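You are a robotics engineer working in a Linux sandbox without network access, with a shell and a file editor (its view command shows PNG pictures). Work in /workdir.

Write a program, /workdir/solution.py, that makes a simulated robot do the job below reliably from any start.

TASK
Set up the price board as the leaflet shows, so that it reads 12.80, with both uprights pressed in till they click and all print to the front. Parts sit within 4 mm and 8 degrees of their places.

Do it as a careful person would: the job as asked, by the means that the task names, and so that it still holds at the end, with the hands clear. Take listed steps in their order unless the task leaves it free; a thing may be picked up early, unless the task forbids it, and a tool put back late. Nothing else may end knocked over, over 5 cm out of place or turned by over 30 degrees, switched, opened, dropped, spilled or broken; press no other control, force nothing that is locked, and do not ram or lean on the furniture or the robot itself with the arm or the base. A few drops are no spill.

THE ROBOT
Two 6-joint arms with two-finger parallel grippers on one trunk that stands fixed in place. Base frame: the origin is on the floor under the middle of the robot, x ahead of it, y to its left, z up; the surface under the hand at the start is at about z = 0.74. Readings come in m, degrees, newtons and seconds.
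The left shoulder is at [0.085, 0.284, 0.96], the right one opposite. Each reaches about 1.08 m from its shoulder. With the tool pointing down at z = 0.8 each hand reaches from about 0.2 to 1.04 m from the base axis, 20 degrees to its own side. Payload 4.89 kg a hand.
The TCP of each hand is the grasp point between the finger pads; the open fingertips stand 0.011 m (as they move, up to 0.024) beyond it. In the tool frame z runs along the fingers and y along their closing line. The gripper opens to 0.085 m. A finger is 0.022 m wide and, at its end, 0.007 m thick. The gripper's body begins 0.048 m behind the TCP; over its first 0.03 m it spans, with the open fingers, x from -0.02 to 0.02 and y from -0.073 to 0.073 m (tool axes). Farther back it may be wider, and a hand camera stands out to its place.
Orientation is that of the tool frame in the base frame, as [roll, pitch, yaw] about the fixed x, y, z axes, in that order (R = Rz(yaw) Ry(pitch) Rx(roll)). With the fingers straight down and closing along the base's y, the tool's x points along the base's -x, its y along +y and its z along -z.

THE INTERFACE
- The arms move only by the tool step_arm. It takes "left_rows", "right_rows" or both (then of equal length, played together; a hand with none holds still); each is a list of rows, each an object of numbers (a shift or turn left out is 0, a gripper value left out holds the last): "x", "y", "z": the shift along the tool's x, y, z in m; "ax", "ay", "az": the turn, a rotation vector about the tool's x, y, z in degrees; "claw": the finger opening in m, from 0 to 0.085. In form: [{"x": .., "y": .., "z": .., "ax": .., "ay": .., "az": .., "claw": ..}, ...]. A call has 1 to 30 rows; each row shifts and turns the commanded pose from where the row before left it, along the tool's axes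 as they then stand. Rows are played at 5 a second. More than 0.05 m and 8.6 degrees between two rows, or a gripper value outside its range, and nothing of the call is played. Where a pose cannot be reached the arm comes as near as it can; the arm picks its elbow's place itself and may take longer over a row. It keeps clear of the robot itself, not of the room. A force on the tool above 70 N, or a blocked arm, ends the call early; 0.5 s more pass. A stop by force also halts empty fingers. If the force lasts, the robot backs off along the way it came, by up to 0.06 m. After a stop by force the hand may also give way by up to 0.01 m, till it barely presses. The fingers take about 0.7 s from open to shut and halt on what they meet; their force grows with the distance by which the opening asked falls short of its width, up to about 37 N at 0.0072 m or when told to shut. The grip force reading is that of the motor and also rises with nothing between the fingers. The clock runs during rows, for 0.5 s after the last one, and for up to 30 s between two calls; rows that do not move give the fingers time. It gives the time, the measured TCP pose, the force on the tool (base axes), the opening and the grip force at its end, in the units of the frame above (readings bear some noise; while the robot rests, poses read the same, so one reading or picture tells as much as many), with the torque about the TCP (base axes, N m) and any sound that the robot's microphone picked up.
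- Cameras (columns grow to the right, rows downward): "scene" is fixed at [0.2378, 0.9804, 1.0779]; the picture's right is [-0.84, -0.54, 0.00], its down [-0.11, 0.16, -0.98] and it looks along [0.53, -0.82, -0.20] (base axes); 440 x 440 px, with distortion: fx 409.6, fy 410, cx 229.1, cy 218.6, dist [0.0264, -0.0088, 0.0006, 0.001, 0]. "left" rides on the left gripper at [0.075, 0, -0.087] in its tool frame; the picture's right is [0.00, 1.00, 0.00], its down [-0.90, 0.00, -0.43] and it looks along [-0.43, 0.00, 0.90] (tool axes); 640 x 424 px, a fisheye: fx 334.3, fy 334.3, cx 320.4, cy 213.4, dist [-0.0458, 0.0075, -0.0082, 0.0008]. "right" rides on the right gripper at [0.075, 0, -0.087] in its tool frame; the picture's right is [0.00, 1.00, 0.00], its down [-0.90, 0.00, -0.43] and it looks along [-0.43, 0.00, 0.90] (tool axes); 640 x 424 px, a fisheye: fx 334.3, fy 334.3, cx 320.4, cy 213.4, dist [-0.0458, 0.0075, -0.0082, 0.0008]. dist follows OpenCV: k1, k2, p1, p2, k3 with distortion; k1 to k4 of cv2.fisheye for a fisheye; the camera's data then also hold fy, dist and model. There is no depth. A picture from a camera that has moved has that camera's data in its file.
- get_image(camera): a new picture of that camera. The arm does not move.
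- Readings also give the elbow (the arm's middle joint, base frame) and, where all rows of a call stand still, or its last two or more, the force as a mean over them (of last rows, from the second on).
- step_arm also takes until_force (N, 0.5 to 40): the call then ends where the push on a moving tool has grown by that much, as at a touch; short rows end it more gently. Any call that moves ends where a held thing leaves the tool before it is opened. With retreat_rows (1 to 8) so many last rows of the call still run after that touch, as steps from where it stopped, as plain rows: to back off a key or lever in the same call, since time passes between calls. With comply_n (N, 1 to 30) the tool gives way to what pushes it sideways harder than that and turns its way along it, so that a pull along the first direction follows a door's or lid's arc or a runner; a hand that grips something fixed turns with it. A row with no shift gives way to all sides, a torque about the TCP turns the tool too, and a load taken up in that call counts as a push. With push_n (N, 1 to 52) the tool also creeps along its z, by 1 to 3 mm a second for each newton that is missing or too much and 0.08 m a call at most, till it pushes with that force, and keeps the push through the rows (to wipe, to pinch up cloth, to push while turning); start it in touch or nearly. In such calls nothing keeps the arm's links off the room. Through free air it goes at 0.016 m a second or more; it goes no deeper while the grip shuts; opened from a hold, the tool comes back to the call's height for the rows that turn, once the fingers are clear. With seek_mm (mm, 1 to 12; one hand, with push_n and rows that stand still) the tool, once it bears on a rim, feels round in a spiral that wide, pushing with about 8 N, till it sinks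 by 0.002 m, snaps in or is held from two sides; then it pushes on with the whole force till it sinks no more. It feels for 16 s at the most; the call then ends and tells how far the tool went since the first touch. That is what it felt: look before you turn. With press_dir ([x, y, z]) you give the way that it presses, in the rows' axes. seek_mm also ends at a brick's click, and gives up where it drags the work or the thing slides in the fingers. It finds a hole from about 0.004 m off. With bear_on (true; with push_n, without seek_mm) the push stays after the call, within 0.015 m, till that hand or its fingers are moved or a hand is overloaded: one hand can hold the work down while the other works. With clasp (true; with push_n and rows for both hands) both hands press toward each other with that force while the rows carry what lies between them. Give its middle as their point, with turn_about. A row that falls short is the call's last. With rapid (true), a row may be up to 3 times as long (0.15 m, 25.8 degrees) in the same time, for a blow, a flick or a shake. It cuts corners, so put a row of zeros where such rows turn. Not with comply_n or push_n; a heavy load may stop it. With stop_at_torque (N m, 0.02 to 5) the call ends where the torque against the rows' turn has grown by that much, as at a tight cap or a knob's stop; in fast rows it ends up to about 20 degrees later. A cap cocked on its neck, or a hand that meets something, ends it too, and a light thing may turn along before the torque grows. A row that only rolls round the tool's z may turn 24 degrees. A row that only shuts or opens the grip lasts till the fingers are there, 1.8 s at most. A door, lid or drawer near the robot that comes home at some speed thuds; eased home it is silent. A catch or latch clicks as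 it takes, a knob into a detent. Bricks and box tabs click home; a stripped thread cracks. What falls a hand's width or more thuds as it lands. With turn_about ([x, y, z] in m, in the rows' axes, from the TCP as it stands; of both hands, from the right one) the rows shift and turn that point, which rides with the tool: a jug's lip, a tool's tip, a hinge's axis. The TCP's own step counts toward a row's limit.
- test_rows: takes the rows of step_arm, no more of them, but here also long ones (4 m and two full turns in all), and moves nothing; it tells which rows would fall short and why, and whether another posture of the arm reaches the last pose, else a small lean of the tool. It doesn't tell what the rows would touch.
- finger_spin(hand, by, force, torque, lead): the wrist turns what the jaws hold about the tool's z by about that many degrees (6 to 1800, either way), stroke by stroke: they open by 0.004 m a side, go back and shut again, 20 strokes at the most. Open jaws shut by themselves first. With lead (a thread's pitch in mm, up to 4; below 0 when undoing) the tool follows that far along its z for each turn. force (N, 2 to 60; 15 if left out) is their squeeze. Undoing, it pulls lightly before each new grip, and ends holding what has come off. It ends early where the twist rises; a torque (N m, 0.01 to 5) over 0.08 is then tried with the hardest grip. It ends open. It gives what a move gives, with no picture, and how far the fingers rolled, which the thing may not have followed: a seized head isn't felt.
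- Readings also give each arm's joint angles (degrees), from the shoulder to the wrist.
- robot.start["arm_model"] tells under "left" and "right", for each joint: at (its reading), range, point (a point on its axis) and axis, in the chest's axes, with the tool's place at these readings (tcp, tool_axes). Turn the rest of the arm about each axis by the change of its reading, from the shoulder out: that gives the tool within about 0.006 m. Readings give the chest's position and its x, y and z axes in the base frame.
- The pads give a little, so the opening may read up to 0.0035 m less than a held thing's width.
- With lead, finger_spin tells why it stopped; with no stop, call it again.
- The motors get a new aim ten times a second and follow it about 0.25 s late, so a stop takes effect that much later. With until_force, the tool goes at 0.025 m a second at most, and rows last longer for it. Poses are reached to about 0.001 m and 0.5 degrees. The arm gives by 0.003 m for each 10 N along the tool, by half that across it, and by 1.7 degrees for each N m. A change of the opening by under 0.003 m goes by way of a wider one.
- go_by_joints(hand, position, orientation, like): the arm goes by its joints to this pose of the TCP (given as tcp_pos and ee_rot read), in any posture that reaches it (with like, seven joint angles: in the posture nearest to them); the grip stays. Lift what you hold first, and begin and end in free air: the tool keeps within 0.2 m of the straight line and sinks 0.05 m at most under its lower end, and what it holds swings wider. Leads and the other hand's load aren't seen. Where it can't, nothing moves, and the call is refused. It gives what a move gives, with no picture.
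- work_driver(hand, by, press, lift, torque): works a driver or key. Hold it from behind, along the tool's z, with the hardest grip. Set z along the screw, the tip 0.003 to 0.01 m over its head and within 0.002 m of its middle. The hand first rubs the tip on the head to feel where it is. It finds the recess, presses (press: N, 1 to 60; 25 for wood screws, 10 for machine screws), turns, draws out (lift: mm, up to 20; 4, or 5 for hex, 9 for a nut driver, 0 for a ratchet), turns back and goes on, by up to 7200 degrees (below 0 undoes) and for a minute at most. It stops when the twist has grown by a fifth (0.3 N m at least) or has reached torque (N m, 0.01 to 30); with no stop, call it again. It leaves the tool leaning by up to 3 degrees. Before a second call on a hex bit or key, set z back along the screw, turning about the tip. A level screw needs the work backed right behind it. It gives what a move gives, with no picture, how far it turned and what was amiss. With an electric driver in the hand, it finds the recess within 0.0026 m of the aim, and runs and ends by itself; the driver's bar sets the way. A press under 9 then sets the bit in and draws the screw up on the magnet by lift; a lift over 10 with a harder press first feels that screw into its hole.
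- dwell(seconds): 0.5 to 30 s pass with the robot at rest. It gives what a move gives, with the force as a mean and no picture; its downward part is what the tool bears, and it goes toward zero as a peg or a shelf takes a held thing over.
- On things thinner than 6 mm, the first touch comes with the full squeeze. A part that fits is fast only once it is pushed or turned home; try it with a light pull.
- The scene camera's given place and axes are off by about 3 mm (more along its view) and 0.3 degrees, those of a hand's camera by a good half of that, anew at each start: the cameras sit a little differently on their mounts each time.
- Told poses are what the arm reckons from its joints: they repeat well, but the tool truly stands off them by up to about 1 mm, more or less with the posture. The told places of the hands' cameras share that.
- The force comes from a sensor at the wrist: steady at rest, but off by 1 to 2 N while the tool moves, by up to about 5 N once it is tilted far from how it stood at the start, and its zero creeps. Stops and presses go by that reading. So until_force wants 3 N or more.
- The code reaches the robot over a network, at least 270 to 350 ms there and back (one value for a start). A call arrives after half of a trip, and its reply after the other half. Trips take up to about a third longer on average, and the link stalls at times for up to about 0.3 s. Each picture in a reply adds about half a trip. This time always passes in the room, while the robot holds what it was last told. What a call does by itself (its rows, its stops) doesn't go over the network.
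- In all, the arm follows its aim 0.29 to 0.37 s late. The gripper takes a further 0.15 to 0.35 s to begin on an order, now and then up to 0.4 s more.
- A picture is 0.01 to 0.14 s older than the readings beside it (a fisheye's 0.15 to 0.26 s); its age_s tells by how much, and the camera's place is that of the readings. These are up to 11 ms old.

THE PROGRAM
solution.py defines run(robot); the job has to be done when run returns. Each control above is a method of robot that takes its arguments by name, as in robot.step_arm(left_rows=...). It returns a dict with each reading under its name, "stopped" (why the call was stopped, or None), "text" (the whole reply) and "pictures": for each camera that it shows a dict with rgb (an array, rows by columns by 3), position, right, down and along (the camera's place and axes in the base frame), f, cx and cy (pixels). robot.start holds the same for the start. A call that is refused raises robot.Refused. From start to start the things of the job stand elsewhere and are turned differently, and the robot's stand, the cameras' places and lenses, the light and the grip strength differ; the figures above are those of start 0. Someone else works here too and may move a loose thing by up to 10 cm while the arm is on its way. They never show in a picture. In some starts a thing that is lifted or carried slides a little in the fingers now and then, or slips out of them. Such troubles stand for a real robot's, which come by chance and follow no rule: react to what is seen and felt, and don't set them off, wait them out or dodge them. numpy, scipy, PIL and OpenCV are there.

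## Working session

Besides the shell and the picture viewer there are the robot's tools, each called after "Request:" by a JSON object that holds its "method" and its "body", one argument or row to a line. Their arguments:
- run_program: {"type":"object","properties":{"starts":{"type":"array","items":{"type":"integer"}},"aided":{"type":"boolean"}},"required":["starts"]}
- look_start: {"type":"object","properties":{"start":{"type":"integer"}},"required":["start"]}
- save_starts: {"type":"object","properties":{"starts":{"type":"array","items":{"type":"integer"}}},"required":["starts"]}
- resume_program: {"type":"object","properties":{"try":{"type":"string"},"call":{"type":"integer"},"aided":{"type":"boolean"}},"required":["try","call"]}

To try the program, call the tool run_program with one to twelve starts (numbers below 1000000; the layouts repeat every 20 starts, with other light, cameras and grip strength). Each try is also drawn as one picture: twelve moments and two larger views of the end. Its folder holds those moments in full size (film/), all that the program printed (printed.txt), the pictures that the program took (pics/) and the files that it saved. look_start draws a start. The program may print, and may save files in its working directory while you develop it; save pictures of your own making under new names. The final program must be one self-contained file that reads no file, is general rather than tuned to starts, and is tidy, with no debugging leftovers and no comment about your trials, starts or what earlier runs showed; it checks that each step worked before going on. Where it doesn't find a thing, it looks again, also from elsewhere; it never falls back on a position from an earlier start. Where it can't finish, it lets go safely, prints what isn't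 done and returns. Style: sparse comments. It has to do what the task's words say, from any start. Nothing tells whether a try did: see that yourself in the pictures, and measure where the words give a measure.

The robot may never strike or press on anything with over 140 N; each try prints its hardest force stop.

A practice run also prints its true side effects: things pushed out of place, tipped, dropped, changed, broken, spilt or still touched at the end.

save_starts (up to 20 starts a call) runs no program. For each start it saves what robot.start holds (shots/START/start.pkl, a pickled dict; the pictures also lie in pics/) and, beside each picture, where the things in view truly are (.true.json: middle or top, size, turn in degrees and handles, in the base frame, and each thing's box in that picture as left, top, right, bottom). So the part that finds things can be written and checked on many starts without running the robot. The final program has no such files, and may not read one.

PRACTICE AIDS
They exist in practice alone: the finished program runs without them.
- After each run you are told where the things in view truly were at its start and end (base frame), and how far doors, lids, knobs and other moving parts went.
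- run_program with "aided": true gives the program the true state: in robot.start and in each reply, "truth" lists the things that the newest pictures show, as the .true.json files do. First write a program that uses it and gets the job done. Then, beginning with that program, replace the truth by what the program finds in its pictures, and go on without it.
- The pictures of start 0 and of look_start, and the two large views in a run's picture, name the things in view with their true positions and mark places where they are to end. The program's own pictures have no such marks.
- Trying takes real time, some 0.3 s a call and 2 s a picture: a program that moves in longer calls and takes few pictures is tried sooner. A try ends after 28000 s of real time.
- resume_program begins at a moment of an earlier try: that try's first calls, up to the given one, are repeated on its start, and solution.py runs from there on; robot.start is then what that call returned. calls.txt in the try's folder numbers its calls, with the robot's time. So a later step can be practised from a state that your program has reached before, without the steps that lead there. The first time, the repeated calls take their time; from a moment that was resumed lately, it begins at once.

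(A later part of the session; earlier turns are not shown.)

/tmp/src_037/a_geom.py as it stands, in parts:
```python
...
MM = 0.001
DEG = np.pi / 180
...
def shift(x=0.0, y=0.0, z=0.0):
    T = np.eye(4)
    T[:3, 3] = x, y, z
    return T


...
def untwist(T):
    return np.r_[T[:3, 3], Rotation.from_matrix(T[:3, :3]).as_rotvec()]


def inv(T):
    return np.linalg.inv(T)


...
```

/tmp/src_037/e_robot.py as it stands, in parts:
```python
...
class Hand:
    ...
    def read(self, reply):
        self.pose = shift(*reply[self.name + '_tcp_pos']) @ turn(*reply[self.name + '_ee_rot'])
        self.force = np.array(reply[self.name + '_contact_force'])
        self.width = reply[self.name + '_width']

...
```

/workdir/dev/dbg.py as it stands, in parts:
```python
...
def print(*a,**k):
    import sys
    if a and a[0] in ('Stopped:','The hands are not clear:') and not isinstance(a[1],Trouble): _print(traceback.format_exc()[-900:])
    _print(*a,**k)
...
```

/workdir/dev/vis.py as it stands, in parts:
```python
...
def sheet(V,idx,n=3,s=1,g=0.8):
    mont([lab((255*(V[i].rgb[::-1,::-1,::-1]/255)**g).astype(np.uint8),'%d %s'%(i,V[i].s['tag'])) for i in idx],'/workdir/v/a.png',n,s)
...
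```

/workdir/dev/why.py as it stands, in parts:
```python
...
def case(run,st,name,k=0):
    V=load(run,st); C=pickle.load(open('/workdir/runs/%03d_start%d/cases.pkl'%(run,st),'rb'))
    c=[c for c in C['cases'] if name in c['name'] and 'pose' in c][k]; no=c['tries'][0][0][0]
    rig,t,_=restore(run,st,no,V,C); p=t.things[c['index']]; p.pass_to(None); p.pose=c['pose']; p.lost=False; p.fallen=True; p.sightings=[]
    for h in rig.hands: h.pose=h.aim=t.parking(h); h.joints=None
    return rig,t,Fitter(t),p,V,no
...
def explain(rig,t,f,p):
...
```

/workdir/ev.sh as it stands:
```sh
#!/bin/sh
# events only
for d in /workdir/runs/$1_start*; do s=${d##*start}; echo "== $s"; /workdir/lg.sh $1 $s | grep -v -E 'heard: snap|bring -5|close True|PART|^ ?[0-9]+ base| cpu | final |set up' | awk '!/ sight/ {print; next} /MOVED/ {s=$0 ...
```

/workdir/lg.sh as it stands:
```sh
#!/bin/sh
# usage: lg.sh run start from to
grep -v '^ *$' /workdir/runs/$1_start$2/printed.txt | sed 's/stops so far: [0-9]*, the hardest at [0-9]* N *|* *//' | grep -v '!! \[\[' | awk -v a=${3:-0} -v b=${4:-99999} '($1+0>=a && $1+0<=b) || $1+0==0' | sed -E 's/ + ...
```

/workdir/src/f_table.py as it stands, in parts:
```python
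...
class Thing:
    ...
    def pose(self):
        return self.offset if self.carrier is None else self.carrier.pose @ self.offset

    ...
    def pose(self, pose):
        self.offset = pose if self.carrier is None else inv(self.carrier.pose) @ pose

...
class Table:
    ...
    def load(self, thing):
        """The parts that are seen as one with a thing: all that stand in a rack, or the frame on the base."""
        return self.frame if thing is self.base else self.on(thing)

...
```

Request:
{"method": "run_program", "body": {
  "starts": [240,241,244,245,247,249,250,253,254,256,257,258]
}}

```text
start 240: the program ran to its end; ended at 832 s after 393 calls; force stops 0; side effects: none; picture: runs/038_start240/film.png
truly, at the start (base frame, m): price board base middle [0.795, -0.011, 0.764], turned 158.0 degrees; figure one tile middle [0.584, 0.272, 0.783], turned -90.0 degrees; figure two tile middle [0.674, 0.338, 0.783], turned -90.0 degrees; figure eight tile middle [0.583, 0.404, 0.783], turned -90.0 degrees; figure zero tile middle [0.673, 0.404, 0.783], turned -90.0 degrees; unit tile middle [0.764, 0.272, 0.783], turned -90.0 degrees; name panel middle [0.73, -0.275, 0.785], turned -90.0 degrees; offer panel middle [0.655, -0.275, 0.768], turned -90.0 degrees; top rail middle [0.592, -0.275, 0.759], turned -90.0 degrees; star flash middle [0.763, 0.338, 0.795], turned -90.0 degrees; grooved upright middle [0.807, -0.225, 0.85], turned -90.0 degrees; grooved upright middle [0.807, -0.325, 0.85], turned -90.0 degrees; figure seven tile middle [0.584, 0.338, 0.783], turned -90.0 degrees; figure four tile middle [0.674, 0.272, 0.783], turned -90.0 degrees; figure rack middle [0.694, 0.338, 0.752], turned -90.0 degrees; frame rack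 middle [0.7, -0.275, 0.757], turned -90.0 degrees
truly, at the end (base frame, m): price board base middle [0.679, 0.045, 0.764], turned -92.0 degrees; figure one tile middle [0.642, 0.144, 0.789], turned -92.0 degrees; figure two tile middle [0.641, 0.098, 0.789], turned -92.0 degrees; figure eight tile middle [0.639, 0.042, 0.789], turned -92.0 degrees; figure zero tile middle [0.638, -0.003, 0.789], turned -92.0 degrees; unit tile middle [0.637, -0.051, 0.789], turned -92.0 degrees; name panel middle [0.714, 0.045, 0.861], turned -92.0 degrees; offer panel middle [0.714, 0.045, 0.918], turned -92.0 degrees; top rail middle [0.715, 0.045, 0.951], turned -92.0 degrees; star flash middle [0.713, 0.045, 0.99], turned -91.0 degrees; grooved upright middle [0.711, -0.068, 0.856], turned -92.0 degrees; grooved upright middle [0.717, 0.156, 0.856], turned -91.0 degrees; figure seven tile middle [0.584, 0.338, 0.783], turned -90.0 degrees; figure four tile middle [0.674, 0.272, 0.783], turned -90.0 degrees; figure rack middle [0.694, 0.338, 0.752], turned -90.0 degrees; frame rack middle [0.7, -0.275, 0.757], turned -90.0 degrees

 802   bring -5 True [-0.2 0.1 0.4 0.3 -0.0 -0.0]
 808   sight #158 ba 0.86/255 st 0.72/18 L0.93  at [-0.3 0.4 0.5 1.1 0.2 -0.1]
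 823 final un 0.89/0.4 ti 0.75/0.4 ti 0.73/0.2 ti 0.93/0.2 ti 0.82/0.4 na 1.00/0.9 of 1.00/1.9 st 0.66/1.0
The price board is set up.
 832 cpu 146

start 241: the program ran to its end; ended at 1002 s after 450 calls; force stops 0; side effects: none; picture: runs/038_start241/film.png
truly, at the start (base frame, m): price board base middle [0.765, -0.013, 0.764], turned -28.0 degrees; figure one tile middle [0.636, 0.238, 0.783], turned -98.0 degrees; figure two tile middle [0.734, 0.291, 0.783], turned -98.0 degrees; figure eight tile middle [0.654, 0.369, 0.783], turned -98.0 degrees; figure zero tile middle [0.743, 0.357, 0.783], turned -98.0 degrees; unit tile middle [0.814, 0.214, 0.783], turned -98.0 degrees; name panel middle [0.819, -0.327, 0.785], turned -83.0 degrees; offer panel middle [0.744, -0.336, 0.768], turned -83.0 degrees; top rail middle [0.682, -0.343, 0.759], turned -83.0 degrees; star flash middle [0.823, 0.279, 0.795], turned -98.0 degrees; grooved upright middle [0.889, -0.268, 0.85], turned -83.0 degrees; grooved upright middle [0.901, -0.367, 0.85], turned -83.0 degrees; figure seven tile middle [0.645, 0.303, 0.783], turned -98.0 degrees; figure four tile middle [0.725, 0.226, 0.783], turned -98.0 degrees; figure rack middle [0.754, 0.289, 0.752], turned -98.0 degrees; frame rack middle [0.789, -0.33, 0.757], turned -83.0 degrees
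truly, at the end (base frame, m): price board base middle [0.705, -0.01, 0.764], turned -88.0 degrees; figure one tile middle [0.662, 0.086, 0.789], turned -89.0 degrees; figure two tile middle [0.663, 0.04, 0.789], turned -88.0 degrees; figure eight tile middle [0.665, -0.015, 0.789], turned -88.0 degrees; figure zero tile middle [0.666, -0.061, 0.789], turned -89.0 degrees; unit tile middle [0.668, -0.109, 0.789], turned -88.0 degrees; name panel middle [0.739, -0.01, 0.861], turned -88.0 degrees; offer panel middle [0.739, -0.01, 0.918], turned -88.0 degrees; top rail middle [0.74, -0.009, 0.951], turned -88.0 degrees; star flash middle [0.741, -0.009, 0.99], turned -89.0 degrees; grooved upright middle [0.743, -0.121, 0.856], turned -88.0 degrees; grooved upright middle [0.736, 0.103, 0.856], turned -88.0 degrees; figure seven tile middle [0.645, 0.303, 0.783], turned -98.0 degrees; figure four tile middle [0.726, 0.226, 0.783], turned -98.0 degrees; figure rack middle [0.754, 0.289, 0.752], turned -98.0 degrees

 971   bring -5 False [0.2 0.3 -0.1 0.1 -0.2 -0.1]
 976   sight #177 ba 0.80/244 st 0.76/19 L0.93  at [0.3 0.0 0.6 -1.3 0.5 0.5]
 992 final un 0.86/0.4 ti 0.79/0.7 ti 0.60/0.6 ti 0.78/0.2 ti 0.68/0.3 na 0.96/1.7 of 1.00/2.2 st 0.75/1.2
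The price board is set up.
1002 cpu 180

start 244: the program ran to its end; ended at 3072 s after 748 calls; force stops 0; side effects: none; picture: runs/038_start244/film.png
truly, at the start (base frame, m): price board base middle [0.935, 0.018, 0.764], turned 169.0 degrees; figure one tile middle [0.561, 0.273, 0.783], turned -90.0 degrees; figure two tile middle [0.651, 0.339, 0.783], turned -90.0 degrees; figure eight tile middle [0.561, 0.405, 0.783], turned -90.0 degrees; figure zero tile middle [0.651, 0.405, 0.783], turned -90.0 degrees; unit tile middle [0.741, 0.273, 0.783], turned -90.0 degrees; name panel middle [0.748, -0.261, 0.785], turned -101.0 degrees; offer panel middle [0.674, -0.247, 0.768], turned -101.0 degrees; top rail middle [0.612, -0.235, 0.759], turned -101.0 degrees; star flash middle [0.74, 0.339, 0.795], turned -90.0 degrees; grooved upright middle [0.833, -0.226, 0.85], turned -101.0 degrees; grooved upright middle [0.814, -0.324, 0.85], turned -101.0 degrees; figure seven tile middle [0.561, 0.339, 0.783], turned -90.0 degrees; figure four tile middle [0.651, 0.273, 0.783], turned -90.0 degrees; figure rack middle [0.671, 0.339, 0.752], turned -90.0 degrees; frame rack middle [0.718, -0.255, 0.757], turned -101.0 degrees
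truly, at the end (base frame, m): price board base middle [0.664, 0.064, 0.764], turned -92.0 degrees; figure one tile middle [0.627, 0.163, 0.789], turned -92.0 degrees; figure two tile middle [0.625, 0.117, 0.789], turned -92.0 degrees; figure eight tile middle [0.624, 0.061, 0.789], turned -92.0 degrees; figure zero tile middle [0.622, 0.015, 0.789], turned -92.0 degrees; unit tile middle [0.621, -0.033, 0.789], turned -92.0 degrees; name panel middle [0.722, -0.239, 0.76], turned -101.0 degrees; offer panel middle [0.672, -0.247, 0.768], turned -101.0 degrees; top rail middle [0.611, -0.235, 0.759], turned -101.0 degrees; star flash middle [0.741, 0.339, 0.795], turned -90.0 degrees; grooved upright middle [0.696, -0.049, 0.856], turned -92.0 degrees; grooved upright middle [0.702, 0.175, 0.856], turned -92.0 degrees; figure seven tile middle [0.561, 0.339, 0.783], turned -90.0 degrees; figure four tile middle [0.651, 0.273, 0.783], turned -90.0 degrees; figure rack middle [0.671, 0.339, 0.752], turned -90.0 degrees; frame rack middle [0.717, -0.256, 0.757], turned -101.0 degrees
 right [0.0 -0.0 -1.0] asked [9.8 51.1 0.0] went [9.5 50.1 3.9] z 757.7 [0.3 -1.8 1.6] False
3066 TROUBLE the name panel is not fitted: it did not go in
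Stopped: the name panel is not fitted: it did not go in
Not in place: name panel, offer panel, top rail, star
3072 cpu 1542

start 245: the program ran to its end; ended at 839 s after 393 calls; force stops 0; side effects: none; picture: runs/038_start245/film.png
truly, at the start (base frame, m): price board base middle [0.611, 0.126, 0.764], turned -177.0 degrees; figure one tile middle [0.526, 0.276, 0.783], turned -94.0 degrees; figure two tile middle [0.621, 0.335, 0.783], turned -94.0 degrees; figure eight tile middle [0.536, 0.407, 0.783], turned -94.0 degrees; figure zero tile middle [0.626, 0.401, 0.783], turned -94.0 degrees; unit tile middle [0.706, 0.262, 0.783], turned -94.0 degrees; name panel middle [0.682, -0.277, 0.785], turned -92.0 degrees; offer panel middle [0.607, -0.274, 0.768], turned -92.0 degrees; top rail middle [0.544, -0.271, 0.759], turned -92.0 degrees; star flash middle [0.71, 0.328, 0.795], turned -94.0 degrees; grooved upright middle [0.761, -0.23, 0.85], turned -92.0 degrees; grooved upright middle [0.757, -0.33, 0.85], turned -92.0 degrees; figure seven tile middle [0.531, 0.342, 0.783], turned -94.0 degrees; figure rack middle [0.641, 0.333, 0.752], turned -94.0 degrees; figure four tile middle [0.616, 0.269, 0.783], turned -94.0 degrees; frame rack middle [0.652, -0.275, 0.757], turned -92.0 degrees
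truly, at the end (base frame, m): price board base middle [0.66, 0.047, 0.764], turned -91.0 degrees; figure one tile middle [0.622, 0.145, 0.789], turned -90.0 degrees; figure two tile middle [0.621, 0.099, 0.789], turned -91.0 degrees; figure eight tile middle [0.62, 0.044, 0.789], turned -92.0 degrees; figure zero tile middle [0.62, -0.003, 0.789], turned -91.0 degrees; unit tile middle [0.619, -0.05, 0.789], turned -91.0 degrees; name panel middle [0.695, 0.045, 0.861], turned -91.0 degrees; offer panel middle [0.695, 0.046, 0.918], turned -91.0 degrees; top rail middle [0.696, 0.046, 0.951], turned -91.0 degrees; star flash middle [0.695, 0.046, 0.99], turned -90.0 degrees; grooved upright middle [0.693, -0.066, 0.856], turned -91.0 degrees; grooved upright middle [0.697, 0.158, 0.856], turned -91.0 degrees; figure seven tile middle [0.528, 0.341, 0.783], turned -94.0 degrees; figure four tile middle [0.613, 0.269, 0.783], turned -94.0 degrees; figure rack middle [0.638, 0.334, 0.752], turned -94.0 degrees; frame rack middle [0.652, -0.275, 0.757], turned -92.0 degrees
.3]
 808   bring -5 True [0.5 -1.0 0.3 0.1 0.0 0.0]
 813   sight #158 ba 0.85/250 st 0.76/19 L0.91  at [0.1 -0.4 0.5 0.2 0.0 0.5]
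 829 final un 0.89/0.2 ti 0.75/0.5 ti 0.63/0.3 ti 0.79/0.1 ti 0.86/0.3 na 1.00/0.6 of 1.00/1.7 st 0.72/1.1
The price board is set up.
 838 cpu 145

start 247: the program ran to its end; ended at 1150 s after 477 calls; force stops 0; side effects: none; picture: runs/038_start247/film.png
truly, at the start (base frame, m): price board base middle [0.698, 0.023, 0.764], turned 8.0 degrees; figure one tile middle [0.65, 0.219, 0.783], turned -89.0 degrees; figure two tile middle [0.739, 0.286, 0.783], turned -89.0 degrees; figure eight tile middle [0.648, 0.351, 0.783], turned -89.0 degrees; figure zero tile middle [0.738, 0.352, 0.783], turned -89.0 degrees; unit tile middle [0.83, 0.221, 0.783], turned -89.0 degrees; name panel middle [0.816, -0.327, 0.785], turned -88.0 degrees; offer panel middle [0.741, -0.33, 0.768], turned -88.0 degrees; top rail middle [0.702, -0.133, 0.751], turned 10.0 degrees; star flash middle [0.828, 0.287, 0.795], turned -89.0 degrees; grooved upright middle [0.891, -0.274, 0.85], turned -88.0 degrees; grooved upright middle [0.895, -0.374, 0.85], turned -88.0 degrees; figure seven tile middle [0.649, 0.285, 0.783], turned -89.0 degrees; figure four tile middle [0.74, 0.22, 0.783], turned -89.0 degrees; figure rack middle [0.759, 0.286, 0.752], turned -89.0 degrees; frame rack middle [0.786, -0.328, 0.757], turned -88.0 degrees
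truly, at the end (base frame, m): price board base middle [0.698, 0.004, 0.764], turned -89.0 degrees; figure one tile middle [0.657, 0.101, 0.789], turned -88.0 degrees; figure two tile middle [0.657, 0.055, 0.789], turned -90.0 degrees; figure eight tile middle [0.658, -0.001, 0.789], turned -90.0 degrees; figure zero tile middle [0.659, -0.047, 0.789], turned -90.0 degrees; unit tile middle [0.66, -0.095, 0.789], turned -89.0 degrees; name panel middle [0.734, 0.004, 0.861], turned -89.0 degrees; offer panel middle [0.733, 0.005, 0.918], turned -89.0 degrees; top rail middle [0.734, 0.005, 0.951], turned 91.0 degrees; star flash middle [0.732, 0.006, 0.99], turned -88.0 degrees; grooved upright middle [0.735, -0.108, 0.856], turned -89.0 degrees; grooved upright middle [0.731, 0.116, 0.856], turned -89.0 degrees; figure seven tile middle [0.648, 0.285, 0.783], turned -89.0 degrees; figure four tile middle [0.739, 0.22, 0.783], turned -89.0 degrees
19   bring -5 False [-0.0 -0.7 0.1 -0.1 -0.0 0.0]
1125   sight #186 ba 0.82/242 st 0.76/19 L0.93  at [-0.8 -0.4 0.1 0.7 0.3 -0.1]
1140 final un 0.89/0.0 ti 0.89/0.2 ti 0.77/0.3 ti 0.86/0.3 ti 0.79/0.2 na 0.98/0.4 of 1.00/1.5 st 0.69/1.5
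The price board is set up.
1149 cpu 245

start 249: the program ran to its end; ended at 891 s after 411 calls; force stops 0; side effects: none; picture: runs/038_start249/film.png
truly, at the start (base frame, m): price board base middle [0.739, 0.023, 0.764], turned 150.0 degrees; figure one tile middle [0.605, 0.261, 0.783], turned -89.0 degrees; figure two tile middle [0.694, 0.329, 0.783], turned -89.0 degrees; figure eight tile middle [0.603, 0.393, 0.783], turned -89.0 degrees; figure zero tile middle [0.693, 0.395, 0.783], turned -89.0 degrees; unit tile middle [0.785, 0.265, 0.783], turned -89.0 degrees; name panel middle [0.764, -0.269, 0.785], turned -89.0 degrees; offer panel middle [0.689, -0.27, 0.768], turned -89.0 degrees; top rail middle [0.626, -0.271, 0.759], turned -89.0 degrees; star flash middle [0.784, 0.331, 0.795], turned -89.0 degrees; grooved upright middle [0.84, -0.218, 0.85], turned -89.0 degrees; grooved upright middle [0.841, -0.318, 0.85], turned -89.0 degrees; figure seven tile middle [0.604, 0.327, 0.783], turned -89.0 degrees; figure four tile middle [0.695, 0.263, 0.783], turned -89.0 degrees; figure rack middle [0.714, 0.33, 0.752], turned -89.0 degrees; frame rack middle [0.734, -0.269, 0.757], turned -89.0 degrees
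truly, at the end (base frame, m): price board base middle [0.673, 0.037, 0.764], turned -91.0 degrees; figure one tile middle [0.636, 0.135, 0.789], turned -92.0 degrees; figure two tile middle [0.635, 0.089, 0.789], turned -92.0 degrees; figure eight tile middle [0.633, 0.033, 0.789], turned -92.0 degrees; figure zero tile middle [0.632, -0.012, 0.789], turned -92.0 degrees; unit tile middle [0.631, -0.06, 0.789], turned -92.0 degrees; name panel middle [0.708, 0.036, 0.861], turned -91.0 degrees; offer panel middle [0.708, 0.035, 0.918], turned -91.0 degrees; top rail middle [0.709, 0.036, 0.951], turned -91.0 degrees; star flash middle [0.71, 0.036, 0.99], turned -91.0 degrees; grooved upright middle [0.706, -0.076, 0.856], turned -91.0 degrees; grooved upright middle [0.711, 0.148, 0.856], turned -91.0 degrees; figure seven tile middle [0.604, 0.327, 0.783], turned -89.0 degrees; figure four tile middle [0.696, 0.263, 0.783], turned -89.0 degrees; figure rack middle [0.714, 0.33, 0.752], turned -89.0 degrees; frame rack middle [0.734, -0.269, 0.757], turned -89.0 degrees
859   bring -5 False [0.7 -1.7 -0.0 -0.2 -0.2 0.2]
 866   sight #163 ba 0.79/248 st 0.76/19 L0.92  at [0.5 -1.5 0.5 -0.8 0.2 0.3]
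 881 final un 0.82/0.9 ti 0.79/0.7 ti 0.77/0.3 ti 0.78/2.7 ti 0.79/0.3 na 0.98/1.8 of 1.00/1.7 st 0.75/1.3
The price board is set up.
 890 cpu 148

start 250: the program ran to its end; ended at 856 s after 399 calls; force stops 0; side effects: none; picture: runs/038_start250/film.png
truly, at the start (base frame, m): price board base middle [0.797, 0.086, 0.764], turned 4.0 degrees; figure one tile middle [0.635, 0.304, 0.783], turned -82.0 degrees; figure two tile middle [0.714, 0.382, 0.783], turned -82.0 degrees; figure eight tile middle [0.616, 0.435, 0.783], turned -82.0 degrees; figure zero tile middle [0.705, 0.448, 0.783], turned -82.0 degrees; unit tile middle [0.813, 0.33, 0.783], turned -82.0 degrees; name panel middle [0.82, -0.228, 0.785], turned -84.0 degrees; offer panel middle [0.745, -0.236, 0.768], turned -84.0 degrees; top rail middle [0.683, -0.242, 0.759], turned -84.0 degrees; star flash middle [0.803, 0.395, 0.795], turned -82.0 degrees; grooved upright middle [0.891, -0.17, 0.85], turned -84.0 degrees; grooved upright middle [0.902, -0.269, 0.85], turned -84.0 degrees; figure seven tile middle [0.625, 0.369, 0.783], turned -82.0 degrees; frame rack middle [0.79, -0.231, 0.757], turned -84.0 degrees; figure four tile middle [0.724, 0.317, 0.783], turned -82.0 degrees; figure rack middle [0.734, 0.385, 0.752], turned -82.0 degrees
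truly, at the end (base frame, m): price board base middle [0.707, 0.08, 0.764], turned -90.0 degrees; figure one tile middle [0.666, 0.178, 0.789], turned -90.0 degrees; figure two tile middle [0.667, 0.132, 0.789], turned -90.0 degrees; figure eight tile middle [0.667, 0.076, 0.789], turned -90.0 degrees; figure zero tile middle [0.667, 0.03, 0.789], turned -90.0 degrees; unit tile middle [0.668, -0.018, 0.789], turned -90.0 degrees; name panel middle [0.741, 0.08, 0.861], turned -90.0 degrees; offer panel middle [0.741, 0.081, 0.918], turned -90.0 degrees; top rail middle [0.741, 0.081, 0.951], turned -90.0 degrees; star flash middle [0.743, 0.081, 0.99], turned -90.0 degrees; grooved upright middle [0.743, -0.032, 0.856], turned -90.0 degrees; grooved upright middle [0.741, 0.192, 0.856], turned -90.0 degrees; figure seven tile middle [0.625, 0.369, 0.783], turned -82.0 degrees; figure four tile middle [0.724, 0.317, 0.783], turned -82.0 degrees; figure rack middle [0.734, 0.385, 0.752], turned -82.0 degrees
2]
 825   bring -5 True [-0.6 1.0 1.0 0.3 0.3 0.2]
 830   sight #161 ba 0.79/240 st 0.72/18 L0.94  at [-0.3 0.8 0.9 -0.8 0.7 0.5]
 846 final un 0.79/1.0 ti 0.89/0.7 ti 0.63/0.7 ti 0.71/0.4 ti 0.71/0.5 na 0.98/2.5 of 1.00/2.6 st 0.72/0.7
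The price board is set up.
 855 cpu 143

start 253: the program ran to its end; ended at 940 s after 415 calls; force stops 0; side effects: none; picture: runs/038_start253/film.png
truly, at the start (base frame, m): price board base middle [0.856, -0.179, 0.764], turned -177.0 degrees; figure one tile middle [0.593, 0.119, 0.783], turned -87.0 degrees; figure two tile middle [0.679, 0.19, 0.783], turned -87.0 degrees; figure eight tile middle [0.585, 0.25, 0.783], turned -87.0 degrees; figure zero tile middle [0.675, 0.256, 0.783], turned -87.0 degrees; unit tile middle [0.773, 0.13, 0.783], turned -87.0 degrees; name panel middle [0.754, -0.429, 0.785], turned -87.0 degrees; offer panel middle [0.679, -0.432, 0.768], turned -87.0 degrees; top rail middle [0.534, -0.454, 0.751], turned 92.0 degrees; star flash middle [0.769, 0.195, 0.795], turned -87.0 degrees; grooved upright middle [0.828, -0.375, 0.85], turned -87.0 degrees; grooved upright middle [0.833, -0.475, 0.85], turned -87.0 degrees; figure four tile middle [0.683, 0.124, 0.783], turned -87.0 degrees; figure seven tile middle [0.589, 0.184, 0.783], turned -87.0 degrees; figure rack middle [0.699, 0.191, 0.752], turned -87.0 degrees; price board leaflet middle [0.977, 0.178, 0.873], turned -90.0 degrees
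truly, at the end (base frame, m): price board base middle [0.675, -0.109, 0.764], turned -90.0 degrees; figure one tile middle [0.636, -0.011, 0.789], turned -91.0 degrees; figure two tile middle [0.635, -0.057, 0.789], turned -91.0 degrees; figure eight tile middle [0.635, -0.112, 0.789], turned -91.0 degrees; figure zero tile middle [0.634, -0.159, 0.789], turned -91.0 degrees; unit tile middle [0.634, -0.206, 0.789], turned -91.0 degrees; name panel middle [0.709, -0.11, 0.861], turned -90.0 degrees; offer panel middle [0.709, -0.109, 0.918], turned -91.0 degrees; top rail middle [0.709, -0.109, 0.951], turned 90.0 degrees; star flash middle [0.709, -0.109, 0.99], turned -92.0 degrees; grooved upright middle [0.709, -0.221, 0.856], turned -91.0 degrees; grooved upright middle [0.71, 0.003, 0.856], turned -91.0 degrees; figure seven tile middle [0.589, 0.184, 0.783], turned -87.0 degrees; figure four tile middle [0.683, 0.124, 0.783], turned -87.0 degrees; figure rack middle [0.699, 0.191, 0.752], turned -86.0 degrees; frame rack middle [0.724, -0.43, 0.757], turned -87.0 degrees
]
 909   bring -5 True [-0.1 1.1 0.5 0.8 0.0 -0.1]
 915   sight #167 ba 0.85/247 st 0.76/19 L0.93  at [0.1 -0.1 0.9 0.9 0.5 -0.5]
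 930 final un 0.89/0.6 ti 0.79/0.6 ti 0.67/1.0 ti 0.86/0.3 ti 0.75/0.4 na 1.00/2.1 of 1.00/2.3 st 0.84/1.3
The price board is set up.
 939 cpu 170

start 254: the program ran to its end; ended at 899 s after 411 calls; force stops 0; side effects: none; picture: runs/038_start254/film.png
truly, at the start (base frame, m): price board base middle [0.866, 0.043, 0.764], turned -169.0 degrees; figure one tile middle [0.539, 0.318, 0.783], turned -88.0 degrees; figure two tile middle [0.627, 0.387, 0.783], turned -88.0 degrees; figure eight tile middle [0.535, 0.45, 0.783], turned -88.0 degrees; figure zero tile middle [0.625, 0.453, 0.783], turned -88.0 degrees; unit tile middle [0.719, 0.323, 0.783], turned -88.0 degrees; name panel middle [0.681, -0.222, 0.785], turned -90.0 degrees; offer panel middle [0.606, -0.222, 0.768], turned -90.0 degrees; top rail middle [0.543, -0.221, 0.759], turned -90.0 degrees; star flash middle [0.716, 0.389, 0.795], turned -88.0 degrees; grooved upright middle [0.759, -0.173, 0.85], turned -90.0 degrees; grooved upright middle [0.758, -0.273, 0.85], turned -90.0 degrees; figure four tile middle [0.629, 0.321, 0.783], turned -88.0 degrees; figure rack middle [0.647, 0.387, 0.752], turned -88.0 degrees; figure seven tile middle [0.537, 0.384, 0.783], turned -88.0 degrees; price board leaflet middle [0.956, 0.426, 0.873], turned -82.0 degrees
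truly, at the end (base frame, m): price board base middle [0.668, 0.096, 0.764], turned -92.0 degrees; figure one tile middle [0.631, 0.196, 0.789], turned -92.0 degrees; figure two tile middle [0.63, 0.149, 0.789], turned -92.0 degrees; figure eight tile middle [0.628, 0.093, 0.789], turned -92.0 degrees; figure zero tile middle [0.627, 0.048, 0.789], turned -93.0 degrees; unit tile middle [0.625, 0.0, 0.789], turned -92.0 degrees; name panel middle [0.704, 0.094, 0.861], turned -92.0 degrees; offer panel middle [0.704, 0.095, 0.918], turned -92.0 degrees; top rail middle [0.704, 0.096, 0.951], turned -92.0 degrees; star flash middle [0.703, 0.096, 0.99], turned -91.0 degrees; grooved upright middle [0.7, -0.017, 0.856], turned -92.0 degrees; grooved upright middle [0.707, 0.207, 0.856], turned -92.0 degrees; figure seven tile middle [0.537, 0.384, 0.783], turned -88.0 degrees; figure four tile middle [0.629, 0.321, 0.783], turned -88.0 degrees; figure rack middle [0.647, 0.387, 0.752], turned -88.0 degrees; frame rack middle [0.651, -0.222, 0.757], turned -90.0 degrees
 866   bring -5 True [0.9 -1.0 -0.6 0.0 -0.2 0.1]
 872   sight #166 ba 0.83/249 st 0.76/19 L0.90  at [0.7 -0.9 0.4 0.3 -0.5 -0.3]
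 888 final un 0.89/0.3 ti 0.79/0.7 ti 0.70/0.7 ti 0.82/0.2 ti 0.86/0.4 na 1.00/0.6 of 1.00/1.5 st 0.72/1.2
The price board is set up.
 898 cpu 155

start 256: the program ran to its end; ended at 968 s after 428 calls; force stops 0; side effects: none; picture: runs/038_start256/film.png
truly, at the start (base frame, m): price board base middle [0.717, 0.022, 0.764], turned 2.0 degrees; figure one tile middle [0.571, 0.284, 0.783], turned -89.0 degrees; figure two tile middle [0.66, 0.351, 0.783], turned -89.0 degrees; figure eight tile middle [0.569, 0.416, 0.783], turned -89.0 degrees; figure zero tile middle [0.659, 0.417, 0.783], turned -89.0 degrees; unit tile middle [0.751, 0.286, 0.783], turned -89.0 degrees; name panel middle [0.735, -0.274, 0.785], turned -91.0 degrees; offer panel middle [0.66, -0.273, 0.768], turned -91.0 degrees; top rail middle [0.96, -0.242, 0.751], turned -69.0 degrees; star flash middle [0.749, 0.352, 0.795], turned -89.0 degrees; grooved upright middle [0.813, -0.225, 0.85], turned -91.0 degrees; grooved upright middle [0.812, -0.325, 0.85], turned -91.0 degrees; figure seven tile middle [0.57, 0.35, 0.783], turned -89.0 degrees; figure four tile middle [0.661, 0.285, 0.783], turned -89.0 degrees; figure rack middle [0.68, 0.351, 0.752], turned -89.0 degrees; frame rack middle [0.705, -0.273, 0.757], turned -91.0 degrees
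truly, at the end (base frame, m): price board base middle [0.675, 0.044, 0.764], turned -88.0 degrees; figure one tile middle [0.632, 0.141, 0.789], turned -89.0 degrees; figure two tile middle [0.633, 0.095, 0.789], turned -88.0 degrees; figure eight tile middle [0.635, 0.039, 0.789], turned -88.0 degrees; figure zero tile middle [0.636, -0.007, 0.789], turned -89.0 degrees; unit tile middle [0.638, -0.055, 0.789], turned -89.0 degrees; name panel middle [0.71, 0.045, 0.861], turned -88.0 degrees; offer panel middle [0.71, 0.045, 0.918], turned -88.0 degrees; top rail middle [0.709, 0.045, 0.951], turned 92.0 degrees; star flash middle [0.711, 0.045, 0.99], turned -89.0 degrees; grooved upright middle [0.713, -0.067, 0.856], turned -89.0 degrees; grooved upright middle [0.707, 0.157, 0.856], turned -89.0 degrees; figure seven tile middle [0.57, 0.35, 0.783], turned -89.0 degrees; figure four tile middle [0.661, 0.285, 0.783], turned -89.0 degrees; figure rack middle [0.68, 0.351, 0.752], turned -89.0 degrees; frame rack middle [0.705, -0.273, 0.757], turned -91.0 degrees
 936   bring -5 False [-0.5 0.6 0.2 0.0 -0.1 0.2]
 942   sight #169 ba 0.82/242 st 0.76/19 L0.91  at [-0.2 -0.0 0.5 -1.2 0.6 0.3]
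 958 final un 0.89/0.6 ti 0.82/0.8 ti 0.67/0.8 ti 0.79/0.9 ti 0.75/0.4 na 0.96/1.3 of 1.00/2.3 st 0.78/1.4
The price board is set up.
 968 cpu 179

start 257: the program ran to its end; ended at 1659 s after 568 calls; force stops 0; side effects: none; picture: runs/038_start257/film.png
truly, at the start (base frame, m): price board base middle [0.79, 0.042, 0.764], turned 106.0 degrees; figure one tile middle [0.703, 0.28, 0.783], turned -86.0 degrees; figure two tile middle [0.788, 0.352, 0.783], turned -86.0 degrees; figure eight tile middle [0.694, 0.412, 0.783], turned -86.0 degrees; figure zero tile middle [0.784, 0.418, 0.783], turned -86.0 degrees; unit tile middle [0.883, 0.293, 0.783], turned -86.0 degrees; name panel middle [0.83, -0.275, 0.785], turned -90.0 degrees; offer panel middle [0.755, -0.275, 0.768], turned -90.0 degrees; top rail middle [1.059, -0.189, 0.751], turned -97.0 degrees; star flash middle [0.878, 0.359, 0.795], turned -86.0 degrees; grooved upright middle [0.907, -0.225, 0.85], turned -90.0 degrees; grooved upright middle [0.907, -0.325, 0.85], turned -90.0 degrees; figure seven tile middle [0.699, 0.346, 0.783], turned -86.0 degrees; frame rack middle [0.8, -0.275, 0.757], turned -90.0 degrees; figure four tile middle [0.793, 0.286, 0.783], turned -86.0 degrees; figure rack middle [0.808, 0.354, 0.752], turned -86.0 degrees
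truly, at the end (base frame, m): price board base middle [0.752, 0.046, 0.764], turned -92.0 degrees; figure one tile middle [0.715, 0.146, 0.789], turned -93.0 degrees; figure two tile middle [0.713, 0.099, 0.789], turned -92.0 degrees; figure eight tile middle [0.712, 0.044, 0.789], turned -91.0 degrees; figure zero tile middle [0.71, -0.003, 0.789], turned -91.0 degrees; unit tile middle [0.709, -0.05, 0.789], turned -92.0 degrees; name panel middle [0.786, 0.045, 0.861], turned -92.0 degrees; offer panel middle [0.786, 0.045, 0.918], turned -92.0 degrees; top rail middle [0.786, 0.046, 0.951], turned -92.0 degrees; star flash middle [0.786, 0.046, 0.99], turned -91.0 degrees; grooved upright middle [0.783, -0.067, 0.856], turned -92.0 degrees; grooved upright middle [0.79, 0.157, 0.856], turned -92.0 degrees; figure seven tile middle [0.698, 0.346, 0.783], turned -86.0 degrees
3 -0.0 -0.2]
1635   sight #221 ba 0.89/216 st 0.66/19 L0.92 MOVED [-0.5 -2.2 -0.3 -0.5 -0.7 0.6] at [-0.9 -1.2 1.1 -0.2 -0.7 0.4]
1650 final un 0.82/3.6 ti 0.96/0.6 ti 0.87/0.3 ti 0.89/0.3 ti 0.86/0.4 na 0.98/1.2 of 1.00/1.6 st 0.69/2.2
The price board is set up.
1659 cpu 542

start 258: the program ran to its end; ended at 845 s after 397 calls; force stops 0; side effects: none; picture: runs/038_start258/film.png
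truly, at the start (base frame, m): price board base middle [0.78, -0.108, 0.764], turned 105.0 degrees; figure one tile middle [0.611, 0.112, 0.783], turned -77.0 degrees; figure two tile middle [0.684, 0.197, 0.783], turned -77.0 degrees; figure eight tile middle [0.581, 0.24, 0.783], turned -77.0 degrees; figure zero tile middle [0.669, 0.261, 0.783], turned -77.0 degrees; unit tile middle [0.787, 0.153, 0.783], turned -77.0 degrees; name panel middle [0.73, -0.425, 0.785], turned -90.0 degrees; offer panel middle [0.655, -0.425, 0.768], turned -90.0 degrees; top rail middle [0.592, -0.425, 0.759], turned -90.0 degrees; star flash middle [0.771, 0.217, 0.795], turned -77.0 degrees; grooved upright middle [0.807, -0.375, 0.85], turned -90.0 degrees; grooved upright middle [0.807, -0.475, 0.85], turned -90.0 degrees; figure seven tile middle [0.596, 0.176, 0.783], turned -77.0 degrees; figure four tile middle [0.699, 0.132, 0.783], turned -77.0 degrees; figure rack middle [0.703, 0.201, 0.752], turned -77.0 degrees; frame rack middle [0.7, -0.425, 0.757], turned -90.0 degrees
truly, at the end (base frame, m): price board base middle [0.664, -0.114, 0.764], turned -92.0 degrees; figure one tile middle [0.627, -0.015, 0.789], turned -92.0 degrees; figure two tile middle [0.626, -0.062, 0.789], turned -92.0 degrees; figure eight tile middle [0.624, -0.117, 0.789], turned -93.0 degrees; figure zero tile middle [0.624, -0.163, 0.789], turned -92.0 degrees; unit tile middle [0.622, -0.211, 0.789], turned -92.0 degrees; name panel middle [0.7, -0.115, 0.861], turned -92.0 degrees; offer panel middle [0.699, -0.116, 0.918], turned -92.0 degrees; top rail middle [0.7, -0.115, 0.951], turned -92.0 degrees; star flash middle [0.699, -0.115, 0.99], turned -91.0 degrees; grooved upright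 middle [0.696, -0.227, 0.856], turned -92.0 degrees; grooved upright middle [0.703, -0.004, 0.856], turned -92.0 degrees; figure seven tile middle [0.596, 0.176, 0.783], turned -77.0 degrees; figure four tile middle [0.699, 0.132, 0.783], turned -77.0 degrees; figure rack middle [0.703, 0.201, 0.752], turned -77.0 degrees; frame rack middle [0.7, -0.425, 0.757], turned -90.0 degrees
816   bring -5 False [-0.1 -0.5 0.2 -0.1 -0.2 -0.0]
 821   sight #160 ba 0.84/248 st 0.72/18 L0.94  at [-0.2 0.0 0.3 0.6 0.0 0.1]
 836 final un 0.86/1.2 ti 0.64/0.7 ti 0.80/0.9 ti 0.79/0.2 ti 0.82/0.6 na 0.98/0.9 of 1.00/1.9 st 0.75/1.2
The price board is set up.
 844 cpu 151
```

```bash
cd /workdir; ./lg.sh 038 244 0 9999 200 | awk '/PART name/{p=1} p' | head -48; ./ev.sh 038 14 | grep -v '^--' | awk '/== 244/{s=1;next} /^==/{s=0} !s'
```

```text
 579 PART name panel call 268
 605 CONFIRM frame rack True 1 #112 0.59/131 moved 1
 613 close True right w 4.0/4.0 c y d [0.0 0.0 -1.0] [0.0 0.0 67.2] world [0.0 -0.0 -1.0] off [-0.4 -0.1 0.1]
 615 !! stopped in row 6 (right hand): the held thing left the tool [[557.0, 97.0, 1039.0, 85.1], [748.0, -262.0, 859.0, 0.0]]
 615 TROUBLE a part slipped out of the right hand
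 666 pin #117 na 0.97/213 region 0.00 0.01 [744.8 -263. 787. ]
 666 found [744.8 -263. 787. ] up [0.0, 0.09, 1.0] 38s
 701 close True right w 4.0/4.0 c y d [0.0 0.0 -1.0] [0.0 0.0 67.2] world [0.1 -0.0 -1.0] off [0.6 -0.4 -0.2]
 709 !! stopped in row 9 (right hand): the held thing left the tool [[557.0, 95.0, 1039.0, 85.1], [742.0, -262.0, 1097.0, 0.0]]
 709 TROUBLE a part slipped out of the right hand
 758 pin #125 na 1.00/206 region 1.51 1.50 [719.7 -260.4 761.9]
 758 found [719.7 -260.4 761.9] up [0.0, -0.96, 0.27] 47s
 758 recognise 2 [[0.01, 0.04, 0.04], [], [0.02, 0.01, 0.03], []]
 758 NUDGE
 796 push right [0.0 -0.0 -1.0] asked [0.0 0.0 -50.0] went [0.6 -0.3 -47.8] z 756.3 [0.1 0.0 -0.4] False
 799 push right [0.0 -0.0 -1.0] asked [6.9 36.4 0.0] went [6.7 35.0 2.4] z 756.5 [-0.2 -2.0 0.5] False
 852 pin #132 na 1.00/207 region 1.60 1.58 [724.8 -227.9 761.8]
 852 found [724.8 -227.9 761.8] up [-0.0, -0.96, -0.26] 45s
 852 recognise 2 [[0.02, 0.02, 0.02], [], [0.01, 0.04, 0.04], []]
 852 NUDGE
 898 push right [-0.0 -0.0 -1.0] asked [0.0 0.0 -50.0] went [-0.4 -1.5 -47.3] z 756.3 [-0.1 -0.1 -0.3] False
 901 push right [-0.0 -0.0 -1.0] asked [-9.8 -51.1 0.0] went [-9.9 -51.8 2.6] z 756.2 [-0.1 -0.2 -0.5] False
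 957 pin #139 na 0.88/206 region 1.16 1.44 [715.7 -277.5 761.9]
 957 found [715.7 -277.5 761.9] up [0.0, 0.97, -0.26] 52s
 957 recognise 2 [[], [0.04, 0.03, 0.04], [], [0.02, 0.01, 0.02]]
 957 NUDGE
 996 push right [-0.0 -0.0 -1.0] asked [0.0 0.0 -50.0] went [-0.4 -1.0 -46.7] z 757.2 [0.3 -0.1 -0.3] False
1000 push right [-0.0 -0.0 -1.0] asked [9.8 51.1 0.0] went [8.4 47.6 3.8] z 757.7 [0.3 -0.6 -0.7] True
1001 push right [-0.0 -0.0 -1.0] asked [0.7 3.7 0.0] went [0.9 2.8 4.3] z 758.2 [0.1 -0.8 0.1] False
1057 pin #146 na 1.00/206 region 1.63 1.59 [724.1 -232.2 761.8]
1057 found [724.1 -232.2 761.8] up [0.0, 0.97, -0.26] 52s
1057 recognise 2 [[], [0.01, 0.04, 0.04], [], [0.03, 0.02, 0.02]]
1057 NUDGE
1102 push right [0.0 0.0 -1.0] asked [0.0 0.0 -50.0] went [-0.2 0.9 -49.3] z 754.3 [-0.3 -0.7 -0.4] False
1106 push right [0.0 -0.0 -1.0] asked [-9.6 -51.1 0.0] went [-9.8 -49.9 0.2] z 753.8 [0.2 -0.3 -0.8] False
1165 pin #153 na 1.00/209 region 1.44 1.42 [714.7 -280.9 761.6]
1165 found [714.7 -280.9 761.6] up [-0.0, -0.97, -0.26] 54s
1165 recognise 2 [[0.02, 0.02, 0.02], [], [0.01, 0.04, 0.04], []]
1165 NUDGE
1202 push right [0.0 -0.0 -1.0] asked [0.0 0.0 -50.0] went [0.1 0.6 -48.9] z 754.8 [0.1 -0.7 -0.1] False
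1206 push right [0.0 -0.0 -1.0] asked [9.8 51.1 0.0] went [9.2 50.7 1.1] z 754.8 [-0.2 -1.0 -0.5] False
1261 pin #160 na 1.00/206 region 1.61 1.57 [723.9 -231.9 761.8]
1261 found [723.9 -231.9 761.8] up [0.0, 0.96, -0.26] 50s
1261 recognise 2 [[], [0.01, 0.04, 0.04], [], [0.03, 0.02, 0.03]]
1261 NUDGE
1306 push right [0.0 -0.0 -1.0] asked [0.0 0.0 -50.0] went [-0.2 -0.1 -48.1] z 755.6 [0.0 -1.2 -0.6] False
1310 push right [0.0 -0.0 -1.0] asked [-9.8 -51.1 0.0] went [-9.8 -50.6 1.5] z 755.2 [0.3 -0.4 -0.2] False
1365 pin #167 na 1.00/205 region 1.51 1.42 [714.7 -280.9 761.7]
== 240
== 241
 447 sight #83 ba 0.84/114 up 0.96/47 L-1.00 MOVED [0.0 -1.6 -20.5 -0.2 0.3 0.1] at [0.4 -2.1 127.4 0.0 -0.0 -0.4]
 567 CONFIRM frame rack True 1 #108 0.62/137 moved 2
 624 PRESS ((0.21600585460218966), array([3.4, 3.9]))
 644 PRESS ((0.21799947999860475), array([3.8, 3.9]))
 663 PRESS ((0.31558829503745534), array([3.9, 3.8]))
 792 CONFIRM frame rack True 1 #140 0.62/80 moved 1
== 245
 555 CONFIRM frame rack True 1 #108 0.59/120 moved 1
== 247
 6 CLEAR RAIL ()
 64 LOCATE top rail moved 1
 64 rail at [1.2 -108.7 7.5]
 577 !! heard: thud | stopped in row 15 (right hand): the held thing left the tool [[696.0, 236.0, 885.0, 85.1], [772.0, -52.0, 1056.0, 0.0]]
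 577 TROUBLE a part slipped out of the right hand
 620 pin #108 up 0.82/202 region 1.16 1.09 [899.9 -95. 749.1]
 620 found [899.9 -95. 749.1] up [0.0, 1.0, 0.0] 34s
 620 recognise 0 [[0.86], [0.01]]
 682 meet 16 1 [(array([799.9, 234.8, 984.7]), array([-0.3, -0.8, -0.6])), (array([753.7, 104.1, 906.9]), array([0.5, 0.4, -0.8]))] 2s
 682 held #112 up 0.91/42 L-1.00 [0.5 -0.2 0.1 0.1 -0.1 0.0]
 769 sight #127 ba 0.83/208 na 0.91/69 L0.83 MOVED [-0.1 -0.7 -21.2 -0.1 -0.0 0.1] at [2.2 -2.4 158.2 -0.1 -0.2 0.4]
 841 CONFIRM frame rack True 1 #141 0.61/80 moved 1
 930 !! heard: thud | stopped in row 11 (right hand): the held thing left the tool [[591.0, 32.0, 1039.0, 84.8], [687.0, -270.0, 1057.0, 0.0]]
 930 TROUBLE a part slipped out of the right hand
== 249
 41 CONFIRM base False 1 #8 0.17/38 moved 0
 45 LOCATE base moved 71
 600 CONFIRM frame rack False 1 #112 0.51/113 moved 0
 604 LOCATE frame rack moved 2
== 250
 552 CONFIRM frame rack False 1 #108 0.52/115 moved 0
 557 LOCATE frame rack moved 1
 645 CONFIRM frame rack True 1 #124 0.55/71 moved 2
 785 CONFIRM figure rack True 1 #152 0.62/135 moved 2
== 253
 100 !! stopped in row 6 (left hand): the held thing left the tool [[772.0, 130.0, 852.0, 0.0], [516.0, -227.0, 862.0, 85.1]]
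 100 TROUBLE a part slipped out of the left hand
 140 pin #21 un 0.93/55 region -0.02 0.00 [775.2 129.7 783.3]
 140 found [775.2 129.7 783.3] up [0.0, -0.11, 0.99] 25s
 164 CONFIRM unit tile True 1 #24 1.00/18 moved 0
 728 CONFIRM frame rack True 1 #130 0.57/75 moved 1
== 254
 20 CONFIRM base False 1 #6 0.05/7 moved 0
 23 LOCATE base moved 72
 42 CONFIRM base False 1 #9 0.49/51 moved 0
 45 LOCATE base moved 16
== 256
 238 !! heard: thud | stopped in row 11 (left hand): the held thing left the tool [[610.0, 198.0, 972.0, 0.0], [552.0, -4.0, 867.0, 85.3]]
 238 TROUBLE a part slipped out of the left hand
 280 pin #47 ti 0.88/84 region 1.84 1.81 [622.5 373.4 758.1]
 280 found [622.5 373.4 758.1] up [0.02, 0.96, 0.27] 27s
 280 recognise 0 [[], [0.53, 0.48, 0.53], [], [0.84, 0.79, 0.82]]
 325 meet 16 0 [(array([830. , 49.7, 946.2]), array([0.3, -0.7, -0.7])), (array([838.2, -28.4, 1003.2]), array([-0. , 0.7, -0.7]))] 1s
 325 held #51 ti 0.78/40 L0.78 [-0.1 2.9 1.1 0.8 0.3 -0.4]
== 257
 658 CONFIRM frame rack True 1 #123 0.60/79 moved 1
 727 NUDGE
 740 push right [0.6 0.2 -0.7] asked [0.0 0.0 -50.0] went [0.3 0.3 -48.5] z 752.4 [0.1 -2.0 0.4] False
 745 push right [0.6 0.2 -0.7] asked [-81.4 10.1 0.0] went [-81.3 11.4 0.9] z 751.8 [0.5 -1.4 0.8] False
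 794 pin #142 to 0.99/276 region 1.83 1.81 [988.3 -181.9 750.1]
 794 found [988.3 -181.9 751.5] up [-0.0, -0.02, 1.0] 33s
 794 recognise 0 [[0.8, 0.81, 0.79], [0.13, 0.03, 0.13], [0.0, 0.0, 0.09, 0.0, 0.05, 0.12], [0.28, 0.41]]
 902 !! heard: thud, thud | stopped in row 16 (left hand): the held thing left the tool [[801.0, 92.0, 1108.0, 0.0], [692.0, 16.0, 1047.0, 85.0]]
 902 TROUBLE a part slipped out of the left hand
 952 pin #163 st 0.71/49 region 0.68 0.69 [872.7 -23.7 742.7]
 984 pin #166 st 0.68/47 region 0.68 0.69 [872.4 -24.2 742.9]
1022 pin #169 st 0.41/15 region -0.02 -0.34 [772.5 56.4 939.8]
1051 pin #172 st 0.00/0 region -0.01 0.00 [900.9 358.4 731.3]
1051 found [872.7 -23.7 742.7] up [0.0, 1.0, 0.01] 88s
== 258
 19 CONFIRM base False 1 #6 0.06/14 moved 0
 22 LOCATE base moved 87
 565 CONFIRM frame rack True 1 #110 0.57/114 moved 1
 648 CONFIRM frame rack True 1 #125 0.60/76 moved 0
```

```bash
cd /workdir && export OMP_NUM_THREADS=1 OPENBLAS_NUM_THREADS=1 && ./lg.sh 038 241 540 760 200; timeout 550 python3 - <<'E'
exec(open('dev/why.py').read())
V=load(38,244); sheet(V,[125,126,127,132,133,134],3,0.85)
for k in (1,2):
    rig,t,f,p,V,no=case(38,244,'name',k); print(d if 0 else '',untwist(inv(t.frame_rack.pose)@p.pose@shift(*p.shape.middle))/np.repeat([MM,DEG],3)); explain(rig,t,f,p)
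E
```

```text
 541 sight #102 ba 0.76/220 up 0.93/101 L0.92 at [-0.1 -0.5 1.3 -0.2 0.1 -0.2]
 541 PART name panel call 254
 567 CONFIRM frame rack True 1 #108 0.62/137 moved 2
 575 close True right w 4.2/4.0 c y d [0.0 0.0 -1.0] [0.0 0.0 67.2] world [-0.0 -0.0 -1.0] off [-0.6 -0.0 -0.2]
 582 sight #109 ba 0.78/197 na 0.76/51 L0.83 at [-0.9 -1.8 177.1 0.2 0.1 0.1]
 590 sight #111 ba 0.81/207 na 0.81/55 L0.83 at [-0.2 0.7 144.2 0.1 0.1 -0.4]
 599 sight #113 ba 0.82/207 na 0.89/77 L0.82 at [0.4 0.1 120.3 0.0 -0.3 0.0]
 608 sight #115 ba 0.76/191 na 0.81/81 L0.84 at [0.6 0.6 100.0 0.2 -0.4 0.3]
 619 bring -5 True [-0.5 0.7 1.8 0.5 -0.4 0.1]
 624 sight #117 ba 0.73/187 na 0.86/111 L0.86 at [0.0 0.2 3.6 0.4 -0.1 0.0]
 624 PRESS ((0.21600585460218966), array([3.4, 3.9]))
 644 sight #119 ba 0.71/182 na 0.84/87 L0.87 at [0.1 0.2 3.8 0.4 -0.0 -0.0]
 644 PRESS ((0.21799947999860475), array([3.8, 3.9]))
 663 sight #121 ba 0.74/200 na 0.82/86 L0.86 at [-0.1 0.2 3.9 0.5 0.0 0.1]
 663 PRESS ((0.31558829503745534), array([3.9, 3.8]))
 684 sight #123 ba 0.74/193 na 0.87/108 L0.87 at [0.2 -1.1 3.9 -0.4 0.1 -0.0]
 707 close True left w 4.2/4.0 c y d [0.0 0.0 -1.0] [0.0 0.0 67.2] world [-0.0 0.0 -1.0] off [0.0 0.3 -0.3]
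 720 sight #126 ba 0.75/165 na 0.91/70 L0.81 MOVED [-0.8 -0.3 -5.2 -0.1 -0.1 0.0] at [-1.3 -0.4 173.0 -0.3 -0.2 0.3]
 728 sight #128 ba 0.76/171 na 0.86/80 L0.80 at [0.1 0.7 144.9 0.2 0.2 0.1]
 738 sight #130 ba 0.82/183 na 0.91/85 L0.81 at [-0.0 0.4 120.4 0.2 -0.3 0.1]
 746 sight #132 ba 0.80/184 na 0.84/73 L0.81 at [0.3 0.5 99.6 0.3 -0.1 -0.0]
 758 bring -5 True [0.6 0.3 0.6 0.3 0.0 0.1]
The price board is set up.
 [  4.24   4.48  19.51 -74.75  -0.13   0.12]
name panel [ 719.74 -260.43  761.95] 0 {}
 slides [[6.0, 29.0], [-3.0, -15.0]]
   [ 6. 29.] {'ok': 284, 'reach': 23, 'offer panel': 38, 'frame rack': 26, 'top rail': 15, 'rim': 3, 'table': 11}
   [ -3. -15.] {'ok': 133, 'upright': 84, 'reach': 88, 'offer panel': 55, 'wrist-upright': 6, 'frame rack': 22, 'top rail': 7, 'unit tile': 3, 'base': 2}
 [ -28.53    3.41   19.3     0.01  142.98 -109.35]
name panel [ 724.83 -227.86  761.76] 0 {}
 slides [[-8.0, -44.0]]
   [ -8. -44.] {'ok': 111, 'upright': 137, 'reach': 87, 'offer panel': 26, 'wrist-upright': 10, 'frame rack': 14, 'top rail': 11, 'unit tile': 2, 'base': 1, 'tile 0': 1}
```

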